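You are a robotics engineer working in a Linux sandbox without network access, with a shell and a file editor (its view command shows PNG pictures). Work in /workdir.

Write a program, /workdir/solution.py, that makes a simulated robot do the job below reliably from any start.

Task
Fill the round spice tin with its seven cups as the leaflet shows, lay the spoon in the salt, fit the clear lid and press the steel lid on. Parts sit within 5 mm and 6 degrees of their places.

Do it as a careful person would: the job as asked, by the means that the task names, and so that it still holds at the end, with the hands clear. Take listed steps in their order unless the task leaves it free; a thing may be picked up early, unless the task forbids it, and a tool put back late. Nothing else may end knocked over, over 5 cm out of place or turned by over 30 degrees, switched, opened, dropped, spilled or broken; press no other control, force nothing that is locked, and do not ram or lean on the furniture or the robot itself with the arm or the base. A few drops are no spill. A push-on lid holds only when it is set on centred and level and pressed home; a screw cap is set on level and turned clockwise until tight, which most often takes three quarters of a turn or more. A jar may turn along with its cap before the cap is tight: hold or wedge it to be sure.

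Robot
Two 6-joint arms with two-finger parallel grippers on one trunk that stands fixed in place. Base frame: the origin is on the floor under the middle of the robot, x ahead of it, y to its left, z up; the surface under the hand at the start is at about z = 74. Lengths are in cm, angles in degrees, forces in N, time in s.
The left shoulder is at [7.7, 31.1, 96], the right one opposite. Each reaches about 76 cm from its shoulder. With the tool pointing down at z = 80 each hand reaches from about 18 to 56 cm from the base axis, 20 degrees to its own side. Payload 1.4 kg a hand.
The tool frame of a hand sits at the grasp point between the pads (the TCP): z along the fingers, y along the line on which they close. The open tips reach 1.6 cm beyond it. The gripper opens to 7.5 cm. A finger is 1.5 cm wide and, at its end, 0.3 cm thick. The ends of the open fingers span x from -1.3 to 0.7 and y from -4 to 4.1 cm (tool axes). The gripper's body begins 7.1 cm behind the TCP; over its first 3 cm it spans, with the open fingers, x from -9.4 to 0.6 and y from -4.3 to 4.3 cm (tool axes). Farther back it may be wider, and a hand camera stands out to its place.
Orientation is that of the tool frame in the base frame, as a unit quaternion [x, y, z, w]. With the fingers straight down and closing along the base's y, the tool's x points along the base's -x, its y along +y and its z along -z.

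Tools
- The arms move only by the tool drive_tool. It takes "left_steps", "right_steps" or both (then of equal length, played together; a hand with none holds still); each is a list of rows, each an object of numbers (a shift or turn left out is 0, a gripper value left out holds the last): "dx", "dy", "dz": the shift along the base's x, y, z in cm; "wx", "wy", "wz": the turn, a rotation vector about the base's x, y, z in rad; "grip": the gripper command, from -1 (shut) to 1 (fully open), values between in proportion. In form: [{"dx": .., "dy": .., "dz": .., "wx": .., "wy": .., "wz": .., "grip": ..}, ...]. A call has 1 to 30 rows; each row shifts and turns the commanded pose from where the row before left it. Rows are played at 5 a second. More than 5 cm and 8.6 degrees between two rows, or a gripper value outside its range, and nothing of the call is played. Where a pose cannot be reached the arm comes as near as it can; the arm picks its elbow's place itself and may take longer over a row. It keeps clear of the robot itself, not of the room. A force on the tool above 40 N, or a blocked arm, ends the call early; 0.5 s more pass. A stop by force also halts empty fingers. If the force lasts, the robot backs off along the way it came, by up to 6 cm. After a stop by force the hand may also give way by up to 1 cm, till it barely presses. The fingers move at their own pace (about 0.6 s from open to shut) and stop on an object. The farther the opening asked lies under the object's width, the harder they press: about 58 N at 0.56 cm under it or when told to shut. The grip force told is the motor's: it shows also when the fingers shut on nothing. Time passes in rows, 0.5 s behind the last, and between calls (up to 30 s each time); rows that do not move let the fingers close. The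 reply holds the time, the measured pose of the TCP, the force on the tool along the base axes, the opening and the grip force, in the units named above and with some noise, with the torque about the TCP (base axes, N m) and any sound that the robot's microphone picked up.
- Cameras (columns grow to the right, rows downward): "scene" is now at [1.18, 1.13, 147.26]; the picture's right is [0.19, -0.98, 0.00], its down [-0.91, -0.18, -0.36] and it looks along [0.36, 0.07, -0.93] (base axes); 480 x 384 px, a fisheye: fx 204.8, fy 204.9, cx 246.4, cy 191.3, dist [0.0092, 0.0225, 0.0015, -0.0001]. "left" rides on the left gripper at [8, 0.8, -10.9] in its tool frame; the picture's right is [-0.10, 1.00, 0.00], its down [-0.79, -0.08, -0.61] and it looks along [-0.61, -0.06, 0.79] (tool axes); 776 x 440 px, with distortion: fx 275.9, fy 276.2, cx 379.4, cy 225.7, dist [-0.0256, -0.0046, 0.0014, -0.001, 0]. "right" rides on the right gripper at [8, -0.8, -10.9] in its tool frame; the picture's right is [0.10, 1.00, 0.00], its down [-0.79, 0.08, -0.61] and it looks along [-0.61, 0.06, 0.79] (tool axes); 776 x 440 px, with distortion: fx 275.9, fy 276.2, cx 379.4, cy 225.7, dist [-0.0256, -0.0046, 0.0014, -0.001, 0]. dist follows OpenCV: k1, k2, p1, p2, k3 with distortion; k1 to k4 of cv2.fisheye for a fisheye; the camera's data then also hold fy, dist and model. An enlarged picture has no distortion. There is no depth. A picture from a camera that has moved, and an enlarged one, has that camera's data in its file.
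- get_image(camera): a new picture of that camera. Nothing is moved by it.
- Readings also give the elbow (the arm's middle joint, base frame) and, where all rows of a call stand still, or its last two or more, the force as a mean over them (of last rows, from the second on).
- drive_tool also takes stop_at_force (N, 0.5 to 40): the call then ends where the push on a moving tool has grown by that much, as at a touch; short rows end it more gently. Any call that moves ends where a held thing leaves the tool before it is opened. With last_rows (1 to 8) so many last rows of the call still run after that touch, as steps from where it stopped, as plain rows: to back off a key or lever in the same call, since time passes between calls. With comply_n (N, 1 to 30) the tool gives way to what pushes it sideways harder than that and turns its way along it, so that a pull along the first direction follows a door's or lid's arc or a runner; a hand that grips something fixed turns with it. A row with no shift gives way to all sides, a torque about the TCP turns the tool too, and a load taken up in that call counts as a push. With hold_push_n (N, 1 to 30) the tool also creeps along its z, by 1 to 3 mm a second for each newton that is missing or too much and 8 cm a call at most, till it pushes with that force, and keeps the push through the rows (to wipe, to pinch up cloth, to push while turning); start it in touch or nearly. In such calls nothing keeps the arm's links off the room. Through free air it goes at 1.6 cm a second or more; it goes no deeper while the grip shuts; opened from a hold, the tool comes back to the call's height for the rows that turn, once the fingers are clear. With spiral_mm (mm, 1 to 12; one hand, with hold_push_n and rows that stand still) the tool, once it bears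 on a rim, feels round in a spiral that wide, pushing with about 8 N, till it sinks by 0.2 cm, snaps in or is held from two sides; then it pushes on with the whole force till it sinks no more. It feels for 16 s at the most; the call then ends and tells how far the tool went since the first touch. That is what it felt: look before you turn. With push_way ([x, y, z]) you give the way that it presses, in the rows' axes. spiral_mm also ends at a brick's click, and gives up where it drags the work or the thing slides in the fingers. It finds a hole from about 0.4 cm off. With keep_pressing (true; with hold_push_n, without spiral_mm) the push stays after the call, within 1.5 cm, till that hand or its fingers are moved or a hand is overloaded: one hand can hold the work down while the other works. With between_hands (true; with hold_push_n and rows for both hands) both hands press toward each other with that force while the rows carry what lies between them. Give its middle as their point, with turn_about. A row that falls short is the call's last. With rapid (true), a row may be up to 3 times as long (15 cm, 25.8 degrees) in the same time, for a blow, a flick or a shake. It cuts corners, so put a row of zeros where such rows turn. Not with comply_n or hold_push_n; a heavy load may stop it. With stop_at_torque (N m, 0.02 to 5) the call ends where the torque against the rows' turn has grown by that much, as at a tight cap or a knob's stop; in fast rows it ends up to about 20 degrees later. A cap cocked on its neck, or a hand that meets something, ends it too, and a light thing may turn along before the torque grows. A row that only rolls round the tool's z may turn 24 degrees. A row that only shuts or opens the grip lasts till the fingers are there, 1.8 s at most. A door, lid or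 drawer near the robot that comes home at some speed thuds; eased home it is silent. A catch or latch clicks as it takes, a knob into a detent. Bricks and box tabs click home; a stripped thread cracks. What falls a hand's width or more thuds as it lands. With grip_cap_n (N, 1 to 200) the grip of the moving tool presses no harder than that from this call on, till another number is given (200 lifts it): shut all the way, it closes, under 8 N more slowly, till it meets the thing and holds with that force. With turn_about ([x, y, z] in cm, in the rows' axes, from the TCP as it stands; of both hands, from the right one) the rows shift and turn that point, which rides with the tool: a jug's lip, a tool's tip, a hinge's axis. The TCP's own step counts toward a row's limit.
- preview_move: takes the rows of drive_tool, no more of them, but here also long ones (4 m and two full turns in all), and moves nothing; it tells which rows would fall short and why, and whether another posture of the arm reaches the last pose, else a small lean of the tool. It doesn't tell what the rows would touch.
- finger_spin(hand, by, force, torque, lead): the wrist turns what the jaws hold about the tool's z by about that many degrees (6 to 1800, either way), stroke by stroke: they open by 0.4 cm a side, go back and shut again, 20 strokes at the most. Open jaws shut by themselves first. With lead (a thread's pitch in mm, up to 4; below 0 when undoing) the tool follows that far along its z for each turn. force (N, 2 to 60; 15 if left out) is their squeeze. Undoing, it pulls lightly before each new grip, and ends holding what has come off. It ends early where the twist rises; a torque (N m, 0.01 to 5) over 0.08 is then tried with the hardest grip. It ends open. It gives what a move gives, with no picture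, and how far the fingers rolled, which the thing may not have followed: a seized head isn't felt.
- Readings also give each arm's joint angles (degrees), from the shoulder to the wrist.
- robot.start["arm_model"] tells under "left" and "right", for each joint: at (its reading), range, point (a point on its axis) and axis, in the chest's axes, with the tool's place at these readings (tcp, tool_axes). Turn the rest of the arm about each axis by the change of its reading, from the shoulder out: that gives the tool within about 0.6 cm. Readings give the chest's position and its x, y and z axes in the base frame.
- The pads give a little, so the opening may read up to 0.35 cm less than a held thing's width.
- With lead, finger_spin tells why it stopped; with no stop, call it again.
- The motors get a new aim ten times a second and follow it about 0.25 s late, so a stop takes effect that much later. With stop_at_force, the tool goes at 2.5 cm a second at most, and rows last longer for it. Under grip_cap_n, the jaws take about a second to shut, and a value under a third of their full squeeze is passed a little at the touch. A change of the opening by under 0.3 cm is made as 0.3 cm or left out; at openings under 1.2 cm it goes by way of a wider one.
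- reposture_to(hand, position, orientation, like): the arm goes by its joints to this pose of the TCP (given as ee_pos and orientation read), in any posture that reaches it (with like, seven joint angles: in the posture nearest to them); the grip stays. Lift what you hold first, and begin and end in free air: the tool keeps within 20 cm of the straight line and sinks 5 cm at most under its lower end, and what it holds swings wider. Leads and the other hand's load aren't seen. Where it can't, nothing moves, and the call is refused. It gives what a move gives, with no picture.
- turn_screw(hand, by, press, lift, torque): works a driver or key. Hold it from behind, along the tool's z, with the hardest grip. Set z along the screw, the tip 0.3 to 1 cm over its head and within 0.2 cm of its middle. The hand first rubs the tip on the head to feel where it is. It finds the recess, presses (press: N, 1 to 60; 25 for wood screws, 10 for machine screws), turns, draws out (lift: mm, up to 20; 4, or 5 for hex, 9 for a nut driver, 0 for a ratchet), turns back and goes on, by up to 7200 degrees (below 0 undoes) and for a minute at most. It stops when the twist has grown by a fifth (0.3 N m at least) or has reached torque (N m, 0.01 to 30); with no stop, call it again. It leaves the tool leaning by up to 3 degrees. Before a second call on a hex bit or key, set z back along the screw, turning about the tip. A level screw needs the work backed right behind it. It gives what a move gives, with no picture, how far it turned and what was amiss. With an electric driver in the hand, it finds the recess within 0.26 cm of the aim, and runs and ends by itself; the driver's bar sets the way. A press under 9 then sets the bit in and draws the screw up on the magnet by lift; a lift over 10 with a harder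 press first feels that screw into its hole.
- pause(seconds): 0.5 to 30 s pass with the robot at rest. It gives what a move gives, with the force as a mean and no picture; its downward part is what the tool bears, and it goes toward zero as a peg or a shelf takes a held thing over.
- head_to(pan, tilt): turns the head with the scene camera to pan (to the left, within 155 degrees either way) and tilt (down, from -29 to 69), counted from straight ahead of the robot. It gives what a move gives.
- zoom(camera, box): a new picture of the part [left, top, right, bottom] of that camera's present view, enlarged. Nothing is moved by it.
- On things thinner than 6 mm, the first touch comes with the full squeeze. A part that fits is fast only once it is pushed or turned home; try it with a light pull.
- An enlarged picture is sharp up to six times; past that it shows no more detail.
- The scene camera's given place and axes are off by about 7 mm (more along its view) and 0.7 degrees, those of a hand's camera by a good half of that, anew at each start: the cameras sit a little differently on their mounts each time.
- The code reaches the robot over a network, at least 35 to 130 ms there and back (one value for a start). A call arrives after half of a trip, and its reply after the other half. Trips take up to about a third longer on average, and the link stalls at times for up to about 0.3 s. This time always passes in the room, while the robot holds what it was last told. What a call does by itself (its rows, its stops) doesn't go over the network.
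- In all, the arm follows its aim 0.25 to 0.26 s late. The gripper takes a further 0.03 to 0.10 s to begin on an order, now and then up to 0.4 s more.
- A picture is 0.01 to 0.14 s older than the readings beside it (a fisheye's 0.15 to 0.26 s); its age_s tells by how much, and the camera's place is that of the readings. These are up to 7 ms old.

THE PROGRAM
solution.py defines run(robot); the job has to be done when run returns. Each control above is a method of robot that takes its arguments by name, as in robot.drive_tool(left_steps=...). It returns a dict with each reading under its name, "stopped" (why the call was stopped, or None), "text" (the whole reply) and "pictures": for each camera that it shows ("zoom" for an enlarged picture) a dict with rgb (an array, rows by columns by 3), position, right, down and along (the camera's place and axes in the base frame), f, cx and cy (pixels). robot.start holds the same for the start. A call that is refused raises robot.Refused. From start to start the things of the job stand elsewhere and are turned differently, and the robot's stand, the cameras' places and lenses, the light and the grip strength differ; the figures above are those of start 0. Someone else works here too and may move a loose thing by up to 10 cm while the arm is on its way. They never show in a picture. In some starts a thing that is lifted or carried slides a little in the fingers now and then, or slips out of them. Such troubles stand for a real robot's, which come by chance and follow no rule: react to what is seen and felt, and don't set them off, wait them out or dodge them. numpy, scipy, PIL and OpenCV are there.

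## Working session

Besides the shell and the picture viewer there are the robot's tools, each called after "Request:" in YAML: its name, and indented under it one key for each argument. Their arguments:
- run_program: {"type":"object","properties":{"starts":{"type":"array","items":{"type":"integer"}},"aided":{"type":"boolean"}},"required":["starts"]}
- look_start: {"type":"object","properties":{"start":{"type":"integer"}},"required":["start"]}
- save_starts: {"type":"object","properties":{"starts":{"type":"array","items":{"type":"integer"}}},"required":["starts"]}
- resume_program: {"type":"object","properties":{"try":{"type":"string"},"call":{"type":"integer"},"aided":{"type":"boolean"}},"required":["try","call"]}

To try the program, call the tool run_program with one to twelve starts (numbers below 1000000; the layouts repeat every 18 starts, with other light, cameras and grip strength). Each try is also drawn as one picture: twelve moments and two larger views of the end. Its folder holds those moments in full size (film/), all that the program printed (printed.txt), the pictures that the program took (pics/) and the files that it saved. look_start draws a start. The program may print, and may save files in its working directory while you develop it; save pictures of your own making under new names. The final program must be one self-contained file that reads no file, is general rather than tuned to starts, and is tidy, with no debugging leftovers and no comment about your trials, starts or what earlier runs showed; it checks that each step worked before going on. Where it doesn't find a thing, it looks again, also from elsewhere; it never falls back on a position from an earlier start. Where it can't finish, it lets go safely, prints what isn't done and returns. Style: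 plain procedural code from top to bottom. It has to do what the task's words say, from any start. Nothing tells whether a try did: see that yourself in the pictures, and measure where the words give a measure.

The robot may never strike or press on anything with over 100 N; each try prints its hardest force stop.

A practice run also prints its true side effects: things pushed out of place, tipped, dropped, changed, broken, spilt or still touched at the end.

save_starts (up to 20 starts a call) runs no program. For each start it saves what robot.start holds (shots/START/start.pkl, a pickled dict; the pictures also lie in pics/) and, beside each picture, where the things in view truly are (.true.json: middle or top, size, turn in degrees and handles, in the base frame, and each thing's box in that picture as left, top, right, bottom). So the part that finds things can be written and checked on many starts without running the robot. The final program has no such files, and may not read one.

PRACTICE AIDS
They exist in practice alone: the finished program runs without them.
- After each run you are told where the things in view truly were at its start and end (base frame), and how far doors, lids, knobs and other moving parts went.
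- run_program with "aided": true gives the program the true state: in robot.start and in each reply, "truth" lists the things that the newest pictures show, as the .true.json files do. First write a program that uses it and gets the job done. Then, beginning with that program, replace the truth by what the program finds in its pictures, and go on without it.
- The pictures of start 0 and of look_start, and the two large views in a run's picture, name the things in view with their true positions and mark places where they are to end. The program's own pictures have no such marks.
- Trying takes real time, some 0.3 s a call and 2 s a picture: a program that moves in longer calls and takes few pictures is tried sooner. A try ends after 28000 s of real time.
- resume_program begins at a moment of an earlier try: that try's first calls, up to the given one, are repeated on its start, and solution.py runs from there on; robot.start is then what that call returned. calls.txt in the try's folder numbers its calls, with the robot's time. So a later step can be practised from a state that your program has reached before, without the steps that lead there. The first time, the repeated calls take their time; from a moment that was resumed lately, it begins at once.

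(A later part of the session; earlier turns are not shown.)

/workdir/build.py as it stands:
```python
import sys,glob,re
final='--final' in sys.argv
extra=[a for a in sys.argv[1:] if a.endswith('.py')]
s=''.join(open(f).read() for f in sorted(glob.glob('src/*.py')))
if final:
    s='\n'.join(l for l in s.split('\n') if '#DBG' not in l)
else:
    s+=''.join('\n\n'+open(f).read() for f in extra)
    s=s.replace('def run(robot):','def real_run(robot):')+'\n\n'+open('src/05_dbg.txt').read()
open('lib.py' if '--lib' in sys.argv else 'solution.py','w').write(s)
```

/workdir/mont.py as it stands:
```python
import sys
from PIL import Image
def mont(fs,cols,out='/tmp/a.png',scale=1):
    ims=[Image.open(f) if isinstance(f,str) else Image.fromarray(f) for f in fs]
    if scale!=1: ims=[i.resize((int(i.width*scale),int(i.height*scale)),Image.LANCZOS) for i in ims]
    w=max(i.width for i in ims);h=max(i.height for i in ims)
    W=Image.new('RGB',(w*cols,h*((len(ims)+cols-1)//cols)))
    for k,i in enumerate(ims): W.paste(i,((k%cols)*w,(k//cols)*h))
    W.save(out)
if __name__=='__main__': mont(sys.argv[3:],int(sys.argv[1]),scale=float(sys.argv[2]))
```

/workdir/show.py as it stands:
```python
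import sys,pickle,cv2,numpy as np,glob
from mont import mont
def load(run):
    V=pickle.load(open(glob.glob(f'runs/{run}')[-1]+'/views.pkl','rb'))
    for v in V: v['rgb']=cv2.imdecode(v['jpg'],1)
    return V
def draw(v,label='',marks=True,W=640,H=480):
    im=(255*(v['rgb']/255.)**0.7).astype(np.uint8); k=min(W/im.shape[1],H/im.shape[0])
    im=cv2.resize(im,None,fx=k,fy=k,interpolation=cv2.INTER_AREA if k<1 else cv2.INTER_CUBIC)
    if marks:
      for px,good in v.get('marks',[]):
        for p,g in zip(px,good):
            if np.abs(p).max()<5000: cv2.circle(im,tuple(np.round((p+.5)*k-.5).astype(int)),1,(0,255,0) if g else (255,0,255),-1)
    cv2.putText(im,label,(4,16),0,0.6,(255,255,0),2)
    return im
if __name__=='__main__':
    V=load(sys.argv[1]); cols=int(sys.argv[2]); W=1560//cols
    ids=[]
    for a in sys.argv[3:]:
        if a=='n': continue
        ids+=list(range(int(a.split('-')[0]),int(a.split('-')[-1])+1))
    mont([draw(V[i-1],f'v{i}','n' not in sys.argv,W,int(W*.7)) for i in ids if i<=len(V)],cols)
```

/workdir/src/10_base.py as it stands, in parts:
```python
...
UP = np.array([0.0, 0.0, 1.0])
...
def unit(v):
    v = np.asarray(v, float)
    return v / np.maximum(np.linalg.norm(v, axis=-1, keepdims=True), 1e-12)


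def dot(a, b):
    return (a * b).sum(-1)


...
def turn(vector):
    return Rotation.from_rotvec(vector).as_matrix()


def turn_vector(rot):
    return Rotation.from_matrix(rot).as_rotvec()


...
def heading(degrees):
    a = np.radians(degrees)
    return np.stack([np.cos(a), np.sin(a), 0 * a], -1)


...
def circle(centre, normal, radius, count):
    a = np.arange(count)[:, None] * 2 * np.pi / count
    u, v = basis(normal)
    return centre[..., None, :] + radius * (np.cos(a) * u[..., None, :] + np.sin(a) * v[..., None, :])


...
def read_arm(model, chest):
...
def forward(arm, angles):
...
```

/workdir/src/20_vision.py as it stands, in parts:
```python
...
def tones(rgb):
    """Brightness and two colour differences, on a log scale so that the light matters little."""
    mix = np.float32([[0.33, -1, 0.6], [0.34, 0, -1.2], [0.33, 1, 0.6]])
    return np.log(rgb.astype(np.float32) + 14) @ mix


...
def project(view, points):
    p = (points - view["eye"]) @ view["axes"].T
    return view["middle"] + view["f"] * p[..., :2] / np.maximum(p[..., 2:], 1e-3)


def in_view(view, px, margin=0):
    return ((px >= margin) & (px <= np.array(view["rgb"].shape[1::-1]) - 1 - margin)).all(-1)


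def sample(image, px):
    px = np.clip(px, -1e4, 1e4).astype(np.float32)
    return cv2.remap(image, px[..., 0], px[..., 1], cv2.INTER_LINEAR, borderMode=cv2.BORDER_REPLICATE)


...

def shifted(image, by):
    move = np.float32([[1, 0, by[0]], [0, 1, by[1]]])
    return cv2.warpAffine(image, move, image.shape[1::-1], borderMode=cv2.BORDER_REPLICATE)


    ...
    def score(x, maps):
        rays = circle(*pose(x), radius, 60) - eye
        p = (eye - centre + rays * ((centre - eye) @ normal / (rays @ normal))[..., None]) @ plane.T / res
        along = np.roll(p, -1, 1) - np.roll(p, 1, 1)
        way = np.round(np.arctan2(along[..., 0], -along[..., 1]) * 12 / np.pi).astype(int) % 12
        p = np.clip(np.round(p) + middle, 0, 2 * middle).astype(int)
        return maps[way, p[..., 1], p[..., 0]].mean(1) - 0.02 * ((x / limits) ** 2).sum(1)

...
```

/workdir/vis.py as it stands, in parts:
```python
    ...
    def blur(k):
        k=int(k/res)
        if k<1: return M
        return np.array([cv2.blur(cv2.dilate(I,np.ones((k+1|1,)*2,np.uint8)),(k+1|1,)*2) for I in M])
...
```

View /tmp/a.png

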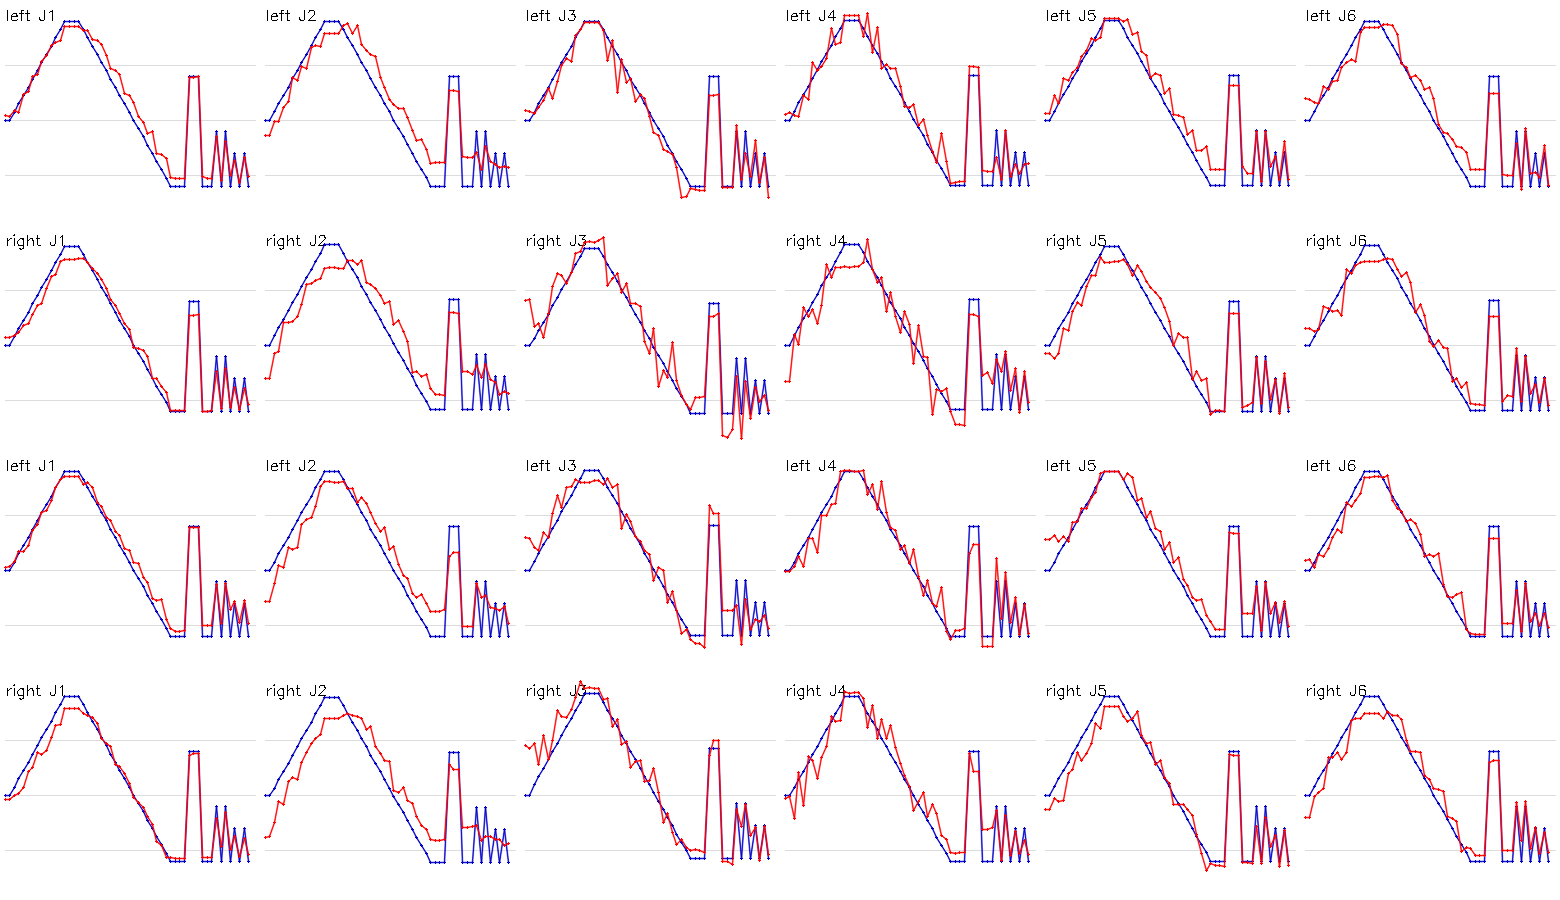

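```bash
cd /workdir && python3 build.py --lib && cat > /tmp/pl.py <<'EOF'
import sys; sys.path.insert(0,'/workdir')
from lib import *
d=pickle.load(open('shots/8/start.pkl','rb'))
O=pickle.load(open(f'runs/012_start8/out.pkl','rb'))
h='right'
arm=read_arm(d['arm_model'][h],np.array(d['chest position']))
o=[x for x in O if x[0]==h]
for x in o[:2]+o[8:30]+o[-16:]:
    p,R,_=forward(arm,x[2]); p2,R2,_=forward(arm,x[3])
    print('%.1f'%x[1],p,'err',p2-p,np.degrees(turn_vector(R2@R.T)),'dq',x[3]-x[2],'jr',x[4]-x[3],x[5])
EOF
python3 /tmp/pl.py
```

```text
68.4 [ 55.01 -10.    88.  ] err [-0.12  0.16  0.15] [ 0.5  -0.37 -0.01] dq [ 0.14 -0.6   0.82 -0.66 -0.16  0.3 ] jr [-0.03 -0.04  0.03 -0.04  0.03 -0.03] [-1.3, -0.4, 1.0]
71.2 [ 55.01 -10.    88.  ] err [-0.12  0.15  0.15] [ 0.5  -0.37 -0.01] dq [ 0.13 -0.61  0.83 -0.67 -0.16  0.29] jr [-0.02 -0.03  0.01 -0.03  0.04 -0.02] [-0.3, -0.1, 1.3]
77.9 [53.78 -9.82 86.38] err [ 0.12 -0.16  0.17] [ 0.16 -0.17  0.29] dq [-0.29 -0.33  0.25 -0.35 -0.34 -0.51] jr [ 0.06  0.02 -0.02  0.07  0.16  0.14] [0.2, 0.0, 0.1]
78.9 [53.6  -9.8  86.15] err [ 0.01 -0.12  0.08] [ 0.16  0.1  -0.26] dq [-0.18 -0.11 -0.05  0.24 -0.13  0.18] jr [-0.01 -0.05  0.03  0.03  0.   -0.1 ] [-1.0, -0.5, 0.9]
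79.8 [53.42 -9.78 85.93] err [ 0.12 -0.02  0.22] [ 0.21 -0.3  -0.03] dq [-0.1  -0.24 -0.   -0.14 -0.08 -0.05] jr [-0.03  0.03  0.03  0.07  0.    0.07] [0.2, 0.9, 0.5]
80.8 [53.24 -9.76 85.7 ] err [ 0.06 -0.12  0.19] [ 0.28 -0.13 -0.07] dq [-0.22 -0.35  0.2  -0.12 -0.24 -0.05] jr [ 0.04 -0.01  0.08 -0.01  0.01 -0.08] [-0.4, -1.0, -0.7]
81.7 [53.06 -9.74 85.48] err [ 0.17 -0.04  0.39] [ 0.27 -0.52  0.02] dq [-0.13 -0.47  0.08 -0.26 -0.06 -0.15] jr [ 0.   -0.04  0.05 -0.12 -0.02 -0.12] [0.6, 0.7, 0.1]
82.7 [52.88 -9.73 85.26] err [ 0.21 -0.06  0.34] [ 0.4  -0.46  0.13] dq [-0.25 -0.43  0.1  -0.39 -0.29 -0.29] jr [-0.03 -0.13  0.18 -0.14  0.07 -0.03] [-0.4, 0.0, 0.8]
83.7 [52.88 -9.73 85.26] err [ 0.21 -0.06  0.33] [ 0.4  -0.46  0.13] dq [-0.25 -0.42  0.12 -0.41 -0.29 -0.29] jr [-0.03 -0.14  0.16 -0.12  0.07 -0.03] [0.5, -1.1, 0.3]
84.6 [52.88 -9.73 85.26] err [ 0.21 -0.05  0.33] [ 0.4  -0.46  0.13] dq [-0.24 -0.41  0.09 -0.39 -0.29 -0.28] jr [-0.04 -0.15  0.19 -0.13  0.06 -0.04] [0.1, 0.0, 1.1]
85.6 [52.88 -9.73 85.26] err [ 0.2  -0.05  0.33] [ 0.4  -0.46  0.13] dq [-0.23 -0.43  0.13 -0.41 -0.29 -0.28] jr [-0.05 -0.13  0.15 -0.12  0.06 -0.05] [0.4, -0.2, 0.7]
86.5 [53.06 -9.74 85.48] err [-0.04 -0.08  0.06] [ 0.06 -0.03  0.04] dq [-0.07 -0.27  0.34 -0.17 -0.09 -0.1 ] jr [-0.06 -0.04 -0.01 -0.01  0.01 -0.08] [-1.9, -1.4, -0.3]
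87.5 [53.24 -9.76 85.7 ] err [0.03 0.04 0.14] [ 0.04  0.04 -0.03] dq [ 0.01  0.02 -0.37  0.39 -0.03  0.06] jr [ 0.01 -0.08  0.15 -0.12  0.11  0.01] [0.4, 0.3, 0.6]
88.5 [53.42 -9.78 85.93] err [-0.    0.09 -0.1 ] [ 0.14  0.07 -0.07] dq [ 0.05  0.17 -0.1   0.   -0.08  0.19] jr [-0.08 -0.08  0.03  0.02 -0.1  -0.07] [0.9, -0.8, 0.7]
89.4 [53.6  -9.8  86.15] err [-0.08 -0.   -0.26] [-0.24  0.14 -0.15] dq [ 0.11  0.24  0.15 -0.09  0.25  0.17] jr [ 0.01  0.   -0.07  0.16 -0.07 -0.09] [0.1, -0.6, 0.5]
90.4 [53.78 -9.82 86.38] err [-0.11  0.01 -0.37] [-0.38  0.34 -0.15] dq [ 0.15  0.46 -0.06  0.15  0.3   0.19] jr [ 0.02 -0.07  0.19 -0.12  0.03  0.03] [-0.5, -1.3, 0.0]
91.4 [53.96 -9.84 86.6 ] err [-0.05  0.05 -0.27] [-0.02 -0.02 -0.34] dq [ 0.12  0.22  0.26 -0.32  0.25  0.42] jr [-0.01 -0.08  0.02 -0.01  0.03 -0.05] [1.8, 0.4, 0.3]
92.3 [54.14 -9.86 86.83] err [-0.12 -0.05 -0.31] [-0.26  0.31 -0.38] dq [0.08 0.32 0.04 0.17 0.31 0.39] jr [-0.02  0.07 -0.11  0.05  0.02  0.03] [-0.4, -1.1, -0.3]
93.3 [54.31 -9.89 87.06] err [-0.12 -0.05 -0.43] [-0.52  0.31 -0.05] dq [ 0.12  0.42  0.19 -0.1   0.36 -0.01] jr [-0.    0.02 -0.01  0.07  0.01  0.08] [-0.9, 0.1, -0.3]
94.2 [54.49 -9.91 87.3 ] err [-0.1  -0.04 -0.49] [-0.35  0.23 -0.31] dq [ 0.12  0.43  0.29 -0.25  0.39  0.29] jr [-0.05 -0.14  0.24 -0.12 -0.07 -0.07] [0.5, 1.0, -0.7]
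95.2 [54.66 -9.94 87.53] err [-0.06 -0.04 -0.29] [-0.38  0.28 -0.29] dq [ 0.09  0.44 -0.2   0.27  0.38  0.23] jr [ 0.03  0.   -0.02  0.1   0.1   0.04] [-1.3, -0.5, -0.8]
96.2 [54.84 -9.97 87.76] err [-0.05  0.02 -0.4 ] [-0.52  0.39  0.07] dq [ 0.14  0.62 -0.26  0.19  0.28 -0.1 ] jr [-0.07 -0.13  0.19 -0.17 -0.06  0.02] [1.1, 0.8, -0.9]
97.1 [ 55.01 -10.    88.  ] err [-0.06 -0.07 -0.45] [-0.16  0.3  -0.01] dq [-0.04  0.35  0.33 -0.35 -0.01 -0.04] jr [ 0.06 -0.01  0.15 -0.17  0.18  0.11] [1.0, 1.5, -0.6]
98.1 [ 55.18 -10.03  88.24] err [ 0.02  0.01 -0.23] [-0.34  0.26 -0.27] dq [ 0.09  0.58 -0.57  0.47  0.36  0.23] jr [-0.03 -0.08  0.2  -0.15 -0.13 -0.1 ] [-1.9, -0.1, -1.1]
106.8 [ 56.36 -10.29  89.94] err [-0.06 -0.   -0.37] [-0.06  0.25 -0.07] dq [ 0.02  0.27  0.29 -0.28  0.01  0.11] jr [ 0.    0.07 -0.1   0.05  0.07 -0.04] [2.4, 1.4, -0.2]
107.7 [ 56.36 -10.29  89.94] err [-0.06 -0.01 -0.37] [-0.06  0.25 -0.07] dq [ 0.01  0.26  0.3  -0.29 -0.    0.1 ] jr [ 0.01  0.08 -0.12  0.06  0.07 -0.03] [0.3, 0.8, -0.7]
108.9 [54.08 -9.85 86.76] err [ 0.3  -0.06  0.36] [ 0.34 -0.53  0.08] dq [-0.25 -0.23 -0.24 -0.27 -0.22 -0.28] jr [-0.03 -0.03  0.02  0.04  0.09 -0.04] [0.4, -0.4, 0.9]
109.8 [54.08 -9.85 86.76] err [ 0.3  -0.06  0.36] [ 0.34 -0.53  0.08] dq [-0.25 -0.23 -0.24 -0.27 -0.22 -0.28] jr [-0.03 -0.03  0.02  0.04  0.09 -0.04] [-0.3, 0.3, 0.5]
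110.8 [54.08 -9.85 86.76] err [ 0.29 -0.06  0.35] [ 0.34 -0.53  0.08] dq [-0.25 -0.24 -0.2  -0.3  -0.22 -0.28] jr [-0.03 -0.02 -0.02  0.07  0.09 -0.05] [-0.2, -0.4, 0.6]
112.0 [ 56.36 -10.29  89.94] err [-0.1  -0.06 -0.49] [-0.34  0.78 -0.17] dq [-0.01  0.7  -0.4   0.61  0.07  0.17] jr [ 0.02 -0.06 -0.02 -0.04  0.1   0.11] [-0.5, -0.7, -1.2]
112.9 [ 56.36 -10.29  89.94] err [-0.1  -0.06 -0.48] [-0.3   0.78 -0.28] dq [-0.    0.7  -0.44  0.67  0.11  0.28] jr [ 0.02 -0.06  0.02 -0.09  0.07 -0.01] [-0.3, 0.4, -0.8]
113.9 [ 56.36 -10.29  89.94] err [-0.09 -0.06 -0.48] [-0.31  0.67 -0.28] dq [ 0.01  0.65 -0.3   0.48  0.16  0.26] jr [ 0.01 -0.01 -0.12  0.09  0.02  0.01] [0.3, 0.6, -1.4]
114.8 [ 55.24 -10.04  88.32] err [ 0.29 -0.12  0.39] [ 0.37 -0.57 -0.36] dq [-0.27 -0.2  -0.33 -0.1  -0.02  0.13] jr [-0.01 -0.06  0.01 -0.03 -0.   -0.05] [-0.5, -0.1, 0.3]
115.8 [ 56.36 -10.29  89.94] err [-0.1  -0.03 -0.37] [-0.34  0.67 -0.17] dq [ 0.04  0.59 -0.46  0.68  0.14  0.18] jr [-0.03 -0.05  0.04 -0.01  0.03 -0.  ] [3.1, 2.9, -0.7]
116.8 [ 55.24 -10.04  88.32] err [ 0.25 -0.07  0.4 ] [ 0.31 -0.45 -0.15] dq [-0.22 -0.18 -0.43  0.06 -0.1  -0.02] jr [ 0.04 -0.08  0.11 -0.09  0.08  0.09] [-0.2, -0.3, 1.4]
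117.7 [ 56.36 -10.29  89.94] err [-0.14 -0.03 -0.5 ] [-0.31  0.63 -0.29] dq [ 0.08  0.56 -0.09  0.34  0.21  0.31] jr [-0.06 -0.02 -0.03  0.13 -0.04 -0.04] [-0.8, 0.0, -0.8]
118.7 [ 55.7  -10.13  88.96] err [ 0.07 -0.14  0.14] [-0.03 -0.06 -0.06] dq [-0.16 -0.1  -0.13  0.14 -0.02 -0.13] jr [-0.02 -0.06  0.01 -0.07 -0.01 -0.  ] [5.4, 2.3, 0.8]
119.7 [ 56.36 -10.29  89.94] err [-0.11  0.01 -0.37] [-0.04  0.39 -0.06] dq [ 0.03  0.28  0.21 -0.06 -0.05  0.16] jr [-0.01 -0.04  0.17 -0.17  0.03 -0.08] [2.0, 1.6, 0.5]
120.6 [ 55.7  -10.13  88.96] err [ 0.19 -0.14  0.39] [ 0.13 -0.43 -0.23] dq [-0.19 -0.26 -0.27  0.09  0.09 -0.01] jr [ 0.01  0.    0.05 -0.11 -0.01 -0.02] [2.0, 0.0, 2.6]
121.6 [ 56.36 -10.29  89.94] err [-0.13  0.05 -0.32] [-0.19  0.4   0.01] dq [0.12 0.3  0.05 0.13 0.06 0.1 ] jr [ 0.   -0.06  0.13 -0.06  0.01 -0.02] [0.1, 0.2, 0.0]
```

```bash
cd /workdir && python3 - <<'EOF'
s=open('src/20_vision.py').read()
i=s.index('def shifted')
s=s[:i]+'''def edge_maps(view):
    """At half size and for 8 directions across: how clearly a sharp edge passes each pixel."""
    if "edges" not in view:
        sharp = view["tones"] - cv2.GaussianBlur(view["tones"], (0, 0), 2.5)
        gx, gy = cv2.Sobel(sharp, -1, 1, 0) / 4, cv2.Sobel(sharp, -1, 0, 1) / 4
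        xx, xy, yy = (cv2.pyrDown((a * b) @ np.ones(3, np.float32)) for a, b in ((gx, gx), (gx, gy), (gy, gy)))
        grain = 0.02 + 2 * cv2.blur(np.sqrt(np.maximum((xx + yy) / 2 - np.hypot((xx - yy) / 2, xy), 0)), (7, 7))
        edges = np.sqrt(np.maximum([2 * c * (xx - yy) + 4 * s * xy - xx - yy
                                    for c, s, _ in heading(np.arange(8) * 45.0)], 0))
        view["edges"] = np.float32(edges / (edges + grain))
    return view["edges"]


def widened(maps, pixels):
    box = (int(pixels) | 1,) * 2
    return np.array([cv2.blur(cv2.dilate(m, np.ones(box, np.uint8)), box) for m in maps])


def edge_profiles(view, px, across, offsets):
    """How clearly an edge passes at these offsets from each point."""
    spots, along = px[:, None] + offsets[:, None] * across[:, None], across[:, None, ::-1] * [1, -1]
    tone = sum(sample(view["tones"], spots + k * along) for k in range(-3, 4, 2)) / 4
    step = np.roll(tone, -3, 1) - np.roll(tone, 3, 1)
    step[:, :3] = step[:, -3:] = 0
    step = np.maximum(np.linalg.norm(step, axis=-1) - np.linalg.norm(np.median(step, 1, keepdims=True), axis=-1), 0)
    peak = cv2.dilate(step, np.ones((1, 11), np.uint8)) + 1e-6
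    return (step / peak) ** 3 * peak ** 2 / (peak ** 2 + 0.05 ** 2) * in_view(view, spots, 3)


# ---------------------------------------------------------------- fitting outlines to pictures
# An outline is an array of points by 3 by 3: each point, the line's direction there, and half the
# width of the line, if it is a band with two edges such as the top of a thin wall.

def ring(centre, normal, radius, band=0.0, count=72):
    out = circle(np.zeros(3), normal, 1, count)
    return np.stack([centre + radius * out, np.cross(normal, out), band / 2 * out], 1)


def moved(outline, pivot, rot, shift):
    result = outline @ rot.T
    result[:, 0] += pivot + shift - rot @ pivot
    return result


def edges_of(view, outline):
    """The outline's edges that are in view: (their points, offsets in pixels, directions across)."""
    outline = outline[in_view(view, project(view, outline[:, 0]), 4)]
    points = outline[:, 0]
    px = project(view, points)
    across = unit(project(view, points + 0.01 * outline[:, 1]) - px)[:, ::-1] * [1, -1]
    half = np.abs(dot(project(view, points + outline[:, 2]) - px, across))
    band = outline[:, 2].any(1)
    half = (np.maximum(half, 1.1) * band)[:, None] * across
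    return np.r_[points, points[band]], np.r_[half, -half[band]], np.r_[across, across[band]]


def fit_outline(view, outline, pivot, limits):
    """The turn about the pivot and the shift that lay an outline on the picture's edges, and the share
    of it that the picture then bears out. limits: 3 in cm and 3 in degrees, along the view's axes."""
    rng, limits = np.random.default_rng(0), np.r_[limits[:3], np.radians(limits[3:])] + 1e-6
    points, beside, across = edges_of(view, outline)
    if len(points) < 16:
        return np.eye(3), np.zeros(3), 0.0

    def pixels(x, points):
        x = x * limits
        return project(view, pivot + x[:, None, :3] + (points - pivot) @ turn(x[:, 3:]).transpose(0, 2, 1))

    def slopes(x):
        return dot(pixels(x + 1e-3 * np.eye(6), points) - pixels(x[None], points), across) / 1e-3

    def improve(x, score, spread, rounds):
        """Random steps, each of which moves the outline by about so many pixels."""
        for _ in range(rounds):
            y = x[:, None] + rng.normal(size=(len(x), 32, 6)) / np.hypot(gains / spread, 4) @ modes
            y[:, 0] = x
            s = (score(y.reshape(-1, 6)).reshape(len(x), -1) - 0.01 * dot(y, y) - (np.abs(y) > 1.3).any(-1))
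            x = y[np.arange(len(x)), s.argmax(1)]
        return x[np.argsort(-s.max(1))], s.max()

    def rough(x):
        px = np.clip((pixels(x, points[few]) + beside[few]) / 2 + 0.5, 0, np.array(maps.shape[:0:-1]) - 1).astype(int)
        return maps[way, px[..., 1], px[..., 0]].mean(1)

    _, gains, modes = np.linalg.svd(slopes(np.zeros(6)).T / np.sqrt(len(points)), full_matrices=False)
    few = np.unique(np.linspace(0, len(points) - 1, 91).astype(int))
    way = np.round(np.arctan2(across[few, 1], across[few, 0]) * 8 / np.pi).astype(int) % 8
    slack = 2.0
    while np.prod(np.maximum(gains / slack, 1)) > 400:
        slack *= 1.6
    x, maps = rng.uniform(-1, 1, (6000, 6)), widened(edge_maps(view), slack)
    x[0] = 0
    x = x[np.argsort(0.01 * dot(x, x) - rough(x))[:64]]
    while slack > 1.9:
        maps = widened(edge_maps(view), slack)
        x = improve(x, rough, slack / 3, 3)[0][:max(len(x) * 2 // 3, 12)]
        slack /= 1.6

    def polish(x0, spreads):
        points, beside, across = edges
        profiles = edge_profiles(view, pixels(x0[None], points)[0] + beside, across, np.arange(-40, 41) / 4)
        slope, x = slopes(x0), np.tile(x0, (6, 1))
        for spread in spreads:
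            smooth = cv2.GaussianBlur(profiles, (21, 1), 0.5 + 2 * spread)
            x, best = improve(x, lambda y: smooth[np.arange(len(points)), np.clip(
                40.5 + 4 * (y - x0) @ slope, 0, 80).astype(int)].mean(1), spread, 3)
        return best, x[0], profiles[np.arange(len(points)), np.clip(40.5 + 4 * (x[0] - x0) @ slope, 0, 80).astype(int)]

    def renew(x):
        rot, shift = turn(x[3:] * limits[3:]), x[:3] * limits[:3]
        points, beside, across = edges_of(view, moved(outline, pivot, rot, shift))
        return (points - pivot - shift) @ rot + pivot, beside, across

    edges = points, beside, across = renew(x[0])
    if len(points) < 16:
        return np.eye(3), np.zeros(3), 0.0
    x = max((polish(start, (1.5, 0.8, 0.4)) for start in x[:6]), key=lambda result: result[0])[1]
    _, x, clear = polish(x, (0.5, 0.25, 0.12, 0.06))
    view.setdefault("marks", []).append((pixels(x[None], points)[0] + beside, clear > 0.25))  #DBG
    return turn(x[3:] * limits[3:]), x[:3] * limits[:3], float((clear > 0.25).mean())
'''
open('src/20_vision.py','w').write(s)
EOF
python3 build.py --lib && cat > /tmp/t.py <<'EOF'
import sys; sys.path.insert(0,'/workdir')
from lib import *
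from show import load,draw
from mont import mont
V=load('011_start8'); ims=[]
for i in (8,21,46,68,2,6):
    v=V[i-1]; v['tones']=cv2.GaussianBlur(tones(v['rgb']),(0,0),0.7); t=time.time(); E=edge_maps(v); print(v['rgb'].shape,time.time()-t)
    ims.append(cv2.cvtColor(cv2.resize((E.max(0)*255).astype('uint8'),None,fx=1.3,fy=1.3),cv2.COLOR_GRAY2RGB))
mont(ims,3)
EOF
python3 /tmp/t.py
```

```text
(443, 776, 3) 0.042386531829833984
(443, 776, 3) 0.022111892700195312
(443, 776, 3) 0.01828289031982422
(443, 776, 3) 0.020786285400390625
(443, 776, 3) 0.028324604034423828
(443, 776, 3) 0.020660400390625
```

View /tmp/a.png

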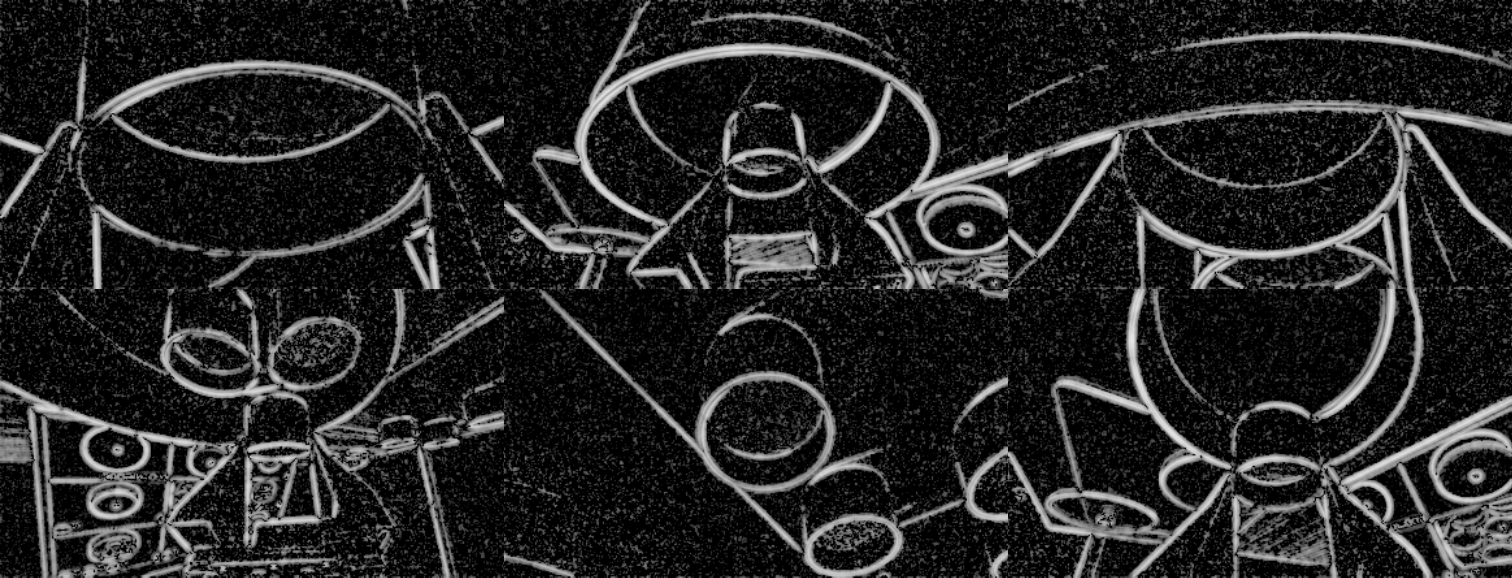

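```bash
cd /workdir && python3 - <<'EOF'
s=open('src/20_vision.py').read()
a=s.index('        edges = np.sqrt(np.maximum([2 * c'); b=s.index('        view["edges"] = np.float32')
s=s[:a]+'''        edges, (v, u) = [], np.mgrid[-3:4, -3:4]
        for c, s, _ in heading(np.arange(8) * 22.5):
            line = np.exp(-(c * u + s * v) ** 2 - (c * v - s * u) ** 2 / 12)
            across = float(2 * (c * c - s * s)) * (xx - yy) + float(8 * c * s) * xy - xx - yy
            edges.append(np.sqrt(np.maximum(cv2.filter2D(across, -1, line / line.sum()), 0)))
        edges = np.array(edges)
'''+s[b:]
open('src/20_vision.py','w').write(s)
EOF
python3 build.py --lib && cat > /tmp/t.py <<'EOF'
import sys; sys.path.insert(0,'/workdir')
from lib import *
from show import load,draw
from mont import mont
V=load('011_start8'); ims=[]
tin=np.array([42,-10.3,80.8])
def prep(i):
    v=V[i-1]; v['tones']=cv2.GaussianBlur(tones(v['rgb']),(0,0),0.7); v['marks']=[]; return v
def go(i,c,rad,band,lim,n=72):
    v=prep(i); t=time.time()
    R,s,cov=fit_outline(v,ring(np.array(c),UP,rad,band,n),np.array(c),lim)
    print(i,s+c,np.degrees(turn_vector(R)),'%.2f'%cov,'%.2fs'%(time.time()-t)); ims.append(draw(v,str(i),True,520,364))
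go(2,[40,12.5,78.8],2.635,.12,[3,3,3,8,8,0])
for i,c in ((8,[41.9,-10.4,85.9]),(10,[42.1,-10.1,82.6]),(16,[42.1,-10.3,82.8]),(18,[42,-10.7,82.8]),(20,[42.1,-10.3,79.4]),(22,[42.1,-10.2,79.2])): go(i,c,2.635,.12,[.6,.6,.6,5,5,0])
for i in (6,15,17,19,21,34,35,37,60): go(i,tin,8.8,.15,[3,3,3,8,8,0],160)
mont([ims[k] for k in (0,1,6,7,10,11,13,15,12)],3)
EOF
python3 /tmp/t.py
```

```text
2 [39.76 13.02 78.08] [ 0.27  2.87 -0.  ] 0.88 0.19s
8 [ 41.93 -10.39  85.91] [-0.05 -0.31 -0.  ] 0.69 0.16s
10 [ 42.12 -10.13  82.63] [ 0.19  0.03 -0.  ] 0.69 0.16s
16 [ 42.06 -10.31  82.82] [ 0.1  -0.18  0.  ] 0.72 0.18s
18 [ 42.05 -10.7   82.81] [-1.14  0.24  0.  ] 0.70 0.18s
20 [ 42.12 -10.41  79.41] [-0.31 -0.89 -0.  ] 0.65 0.16s
22 [ 42.11 -10.15  79.18] [0.19 0.78 0.  ] 0.69 0.16s
6 [42.24 -9.95 81.06] [ 0.43 -0.54  0.  ] 0.76 0.17s
15 [ 42.   -10.31  80.8 ] [0.11 0.21 0.  ] 0.67 0.18s
17 [ 42.16 -10.11  80.77] [-0.03  0.17 -0.  ] 0.70 0.18s
19 [ 41.95 -10.4   80.8 ] [ 0.17 -0.09  0.  ] 0.51 0.19s
21 [ 41.93 -10.48  80.91] [ 0.1  -1.02  0.  ] 0.52 0.19s
34 [42.43 -9.63 80.95] [ 0.46 -0.45  0.  ] 0.73 0.18s
35 [ 41.99 -10.48  80.88] [-0.35 -1.82  0.  ] 0.67 0.18s
37 [ 41.95 -10.37  80.7 ] [ 0.33 -0.07 -0.  ] 0.59 0.19s
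60 [42.42 -8.84 81.5 ] [ 2.01 -3.15 -0.  ] 0.64 0.15s
```

View /tmp/a.png

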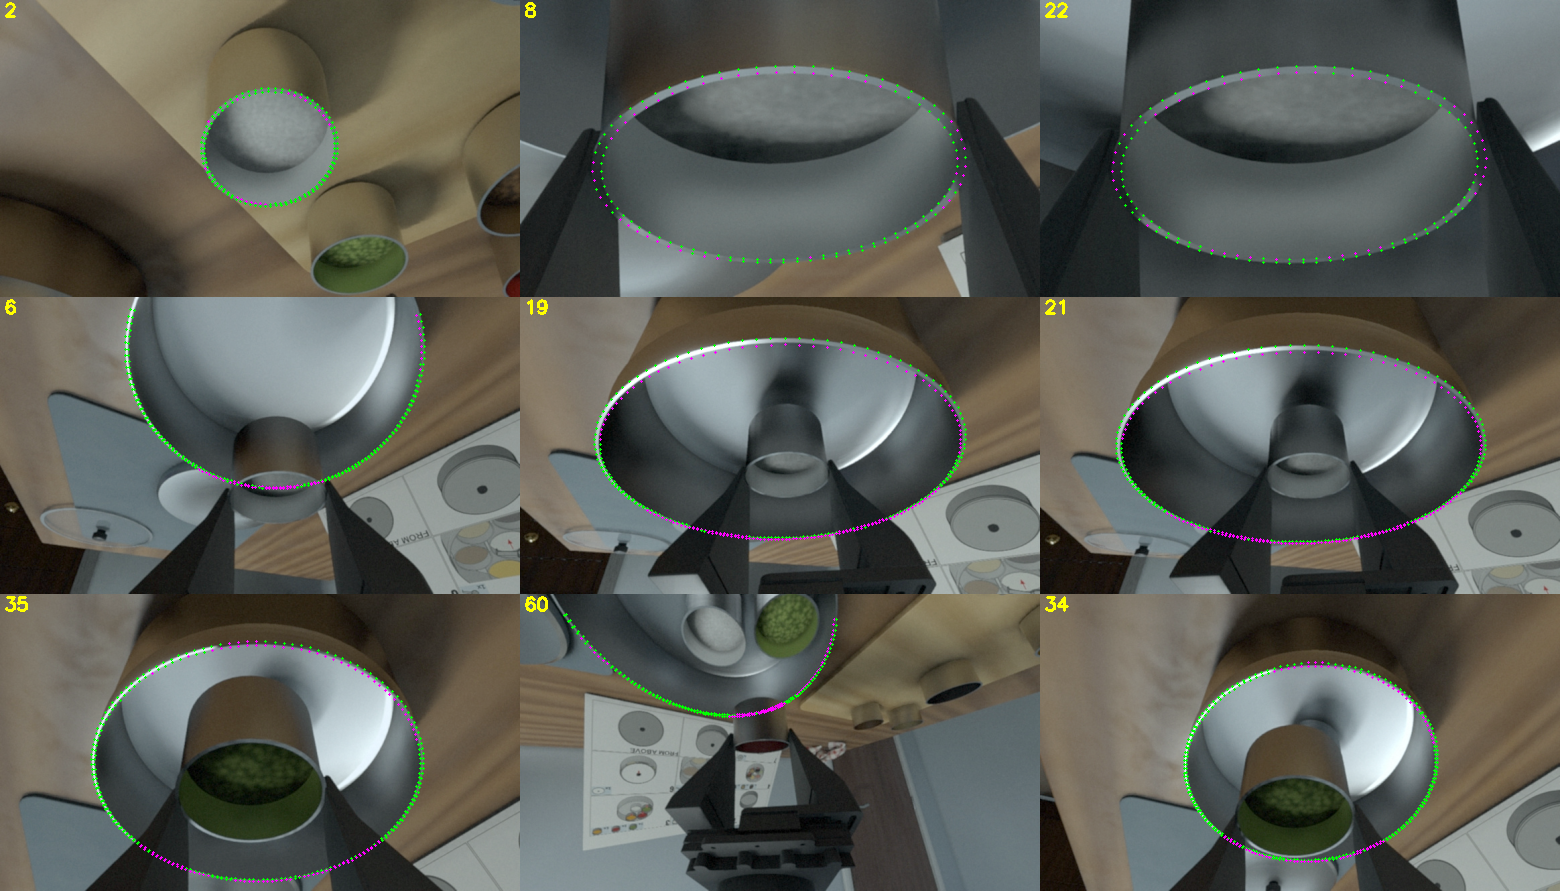

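```bash
cd /workdir && cat > /tmp/t.py <<'EOF'
import sys; sys.path.insert(0,'/workdir')
from lib import *
from show import load,draw
V=load('011_start8')
for v in V: v['tones']=cv2.GaussianBlur(tones(v['rgb']),(0,0),0.7)
tin=np.array([42,-10.3,80.8])
for band in (.12,.13,.14,.15,.16):
    print('cup',band,np.array([fit_outline(V[i-1],ring(np.array(c),UP,2.7-band/2,band),np.array(c),[.6,.6,.6,5,5,0])[2] for i,c in ((8,[41.9,-10.4,85.9]),(16,[42.1,-10.3,82.8]),(20,[42.1,-10.3,79.4]),(31,[49,12.5,78.8]),(32,[49,12.5,78.8]),(40,[39.3,-5.2,82.8]),(57,[58.6,21.7,78]))]))
for band in (.05,.07,.08,.09,.1,.12):
    print('tin',band,np.array([fit_outline(V[i-1],ring(tin,UP,8.8,band,160),tin,[.6,.6,.6,3,3,0])[2] for i in (15,19,21,35,37,45,47)]))
EOF
python3 /tmp/t.py; python3 -c "
import sys; sys.path.insert(0,'/workdir')
from show import *
V=load('011_start8')
v=V[44]; im=(255*(v['rgb']/255.)**0.7).astype('uint8')
v2=V[45]; im2=(255*(v2['rgb']/255.)**0.7).astype('uint8')
mont([im,im2],2)"
```

```text
cup 0.12 [0.66 0.72 0.66 0.69 0.64 0.61 0.53]
cup 0.13 [0.86 0.92 0.88 0.96 0.96 0.65 0.72]
cup 0.14 [0.87 0.88 0.87 1.   1.   0.93 1.  ]
cup 0.15 [0.83 0.83 0.79 1.   1.   0.95 1.  ]
cup 0.16 [0.76 0.69 0.61 0.97 0.85 0.9  1.  ]
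tin 0.05 [0.6  0.45 0.47 0.58 0.48 0.42 0.46]
tin 0.07 [0.65 0.48 0.49 0.61 0.58 0.52 0.52]
tin 0.08 [0.68 0.54 0.54 0.63 0.61 0.55 0.57]
tin 0.09 [0.79 0.65 0.66 0.75 0.62 0.57 0.61]
tin 0.1 [0.8  0.67 0.66 0.77 0.7  0.6  0.65]
tin 0.12 [0.77 0.67 0.65 0.77 0.7  0.6  0.65]
```

View /tmp/a.png

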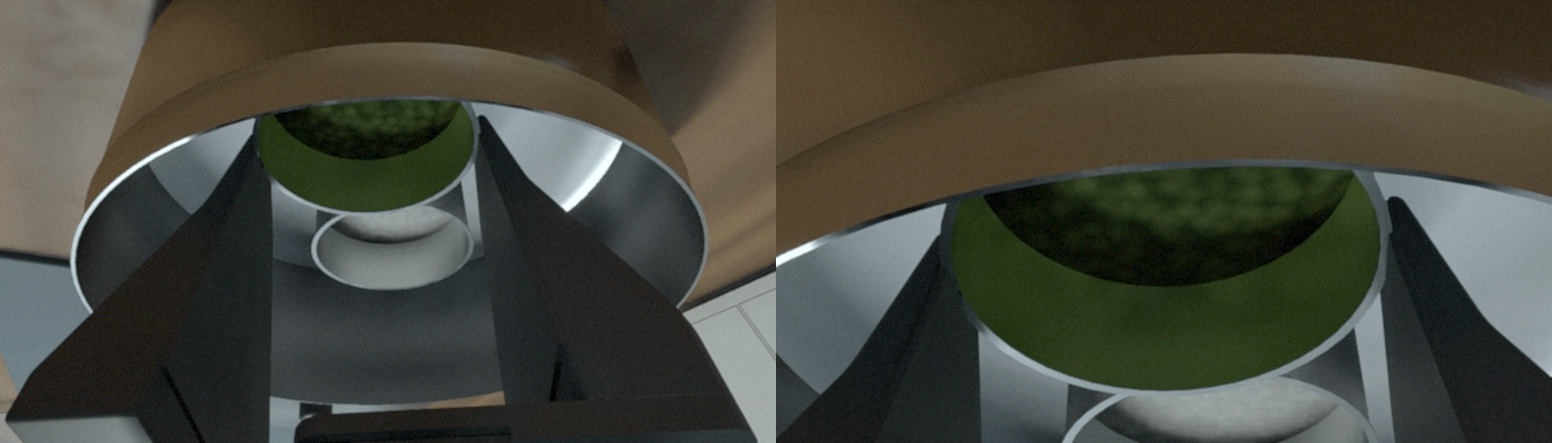

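```bash
cd /workdir && python3 -c "
import pickle,numpy as np
from mont import mont
g=lambda im:(255*(im/255.)**0.7).astype('uint8')
s,D=pickle.load(open('runs/008_start0/data.pkl','rb'))
s,E=pickle.load(open('runs/008_start7/data.pkl','rb'))
mont([g(D['hand'][k][3]['rgb']) for k in (2,3)]+[g(E['hand'][k][3]['rgb']) for k in (2,3)]+[g(np.hstack([X[n]['rgb'][40:440,46:434] for n in ('clear inner lid','spice tin lid')])) for X in (D,E)],2)
"
```

```text
(no output)
```

View /tmp/a.png

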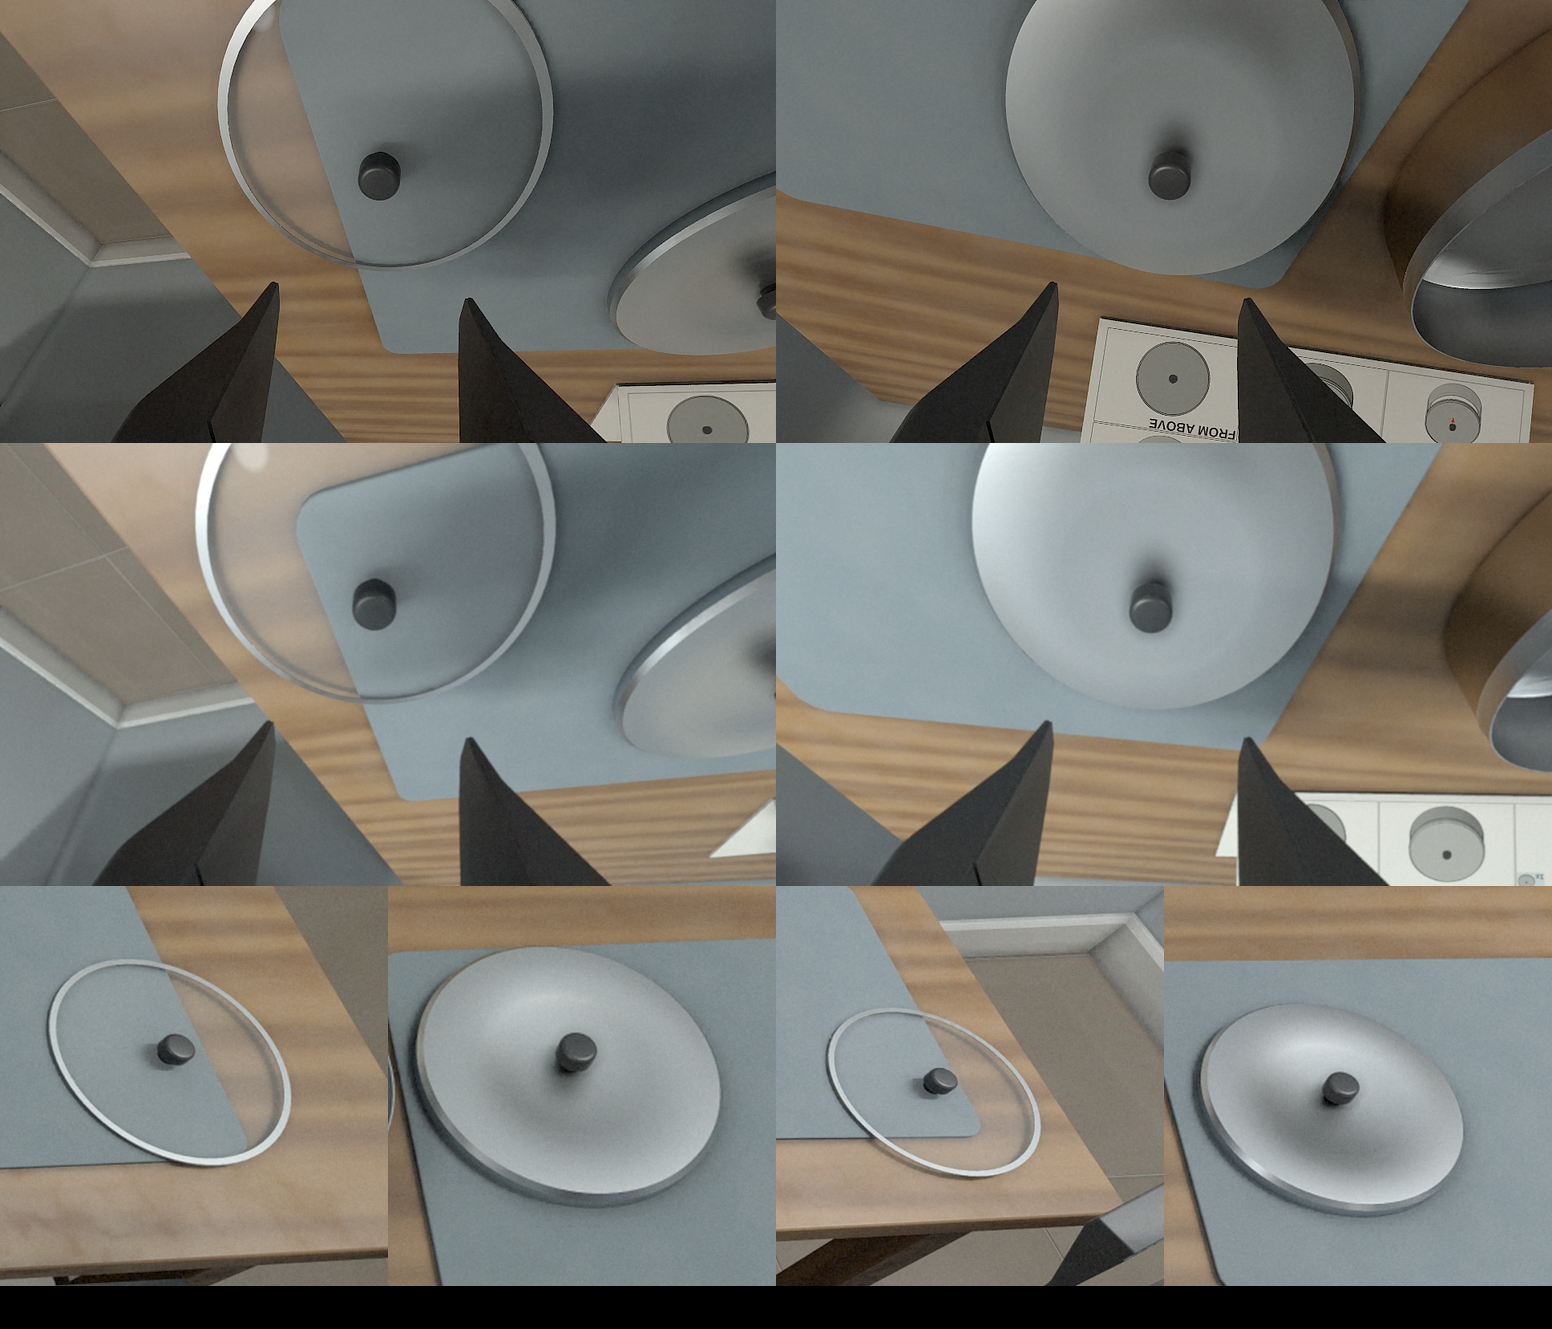

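```bash
cd /workdir && python3 -c "
import pickle,numpy as np,cv2
from mont import mont
g=lambda im:(255*(im/255.)**0.7).astype('uint8')
ims=[]
for st in (0,2,6,9,12,13):
    s,D=pickle.load(open(f'runs/008_start{st}/data.pkl','rb'))
    ims+=[g(D['hand'][k][3]['rgb'][10:430,178:598]) for k in (0,1)]
mont(ims,4,scale=0.92)
ims=[]
for st in (0,2,6,7,9,12,13):
    s,D=pickle.load(open(f'runs/008_start{st}/data.pkl','rb'))
    ims.append(cv2.resize(g(D['little spice spoon']['rgb'][160:320,160:320]),(220,220),interpolation=cv2.INTER_CUBIC))
mont(ims,7,out='/tmp/b.png')
from PIL import Image
a=Image.open('/tmp/a.png');b=Image.open('/tmp/b.png');c=Image.new('RGB',(1545,a.height+b.height));c.paste(a,(0,0));c.paste(b,(0,a.height));c.save('/tmp/a.png')
"
```

```text
(no output)
```

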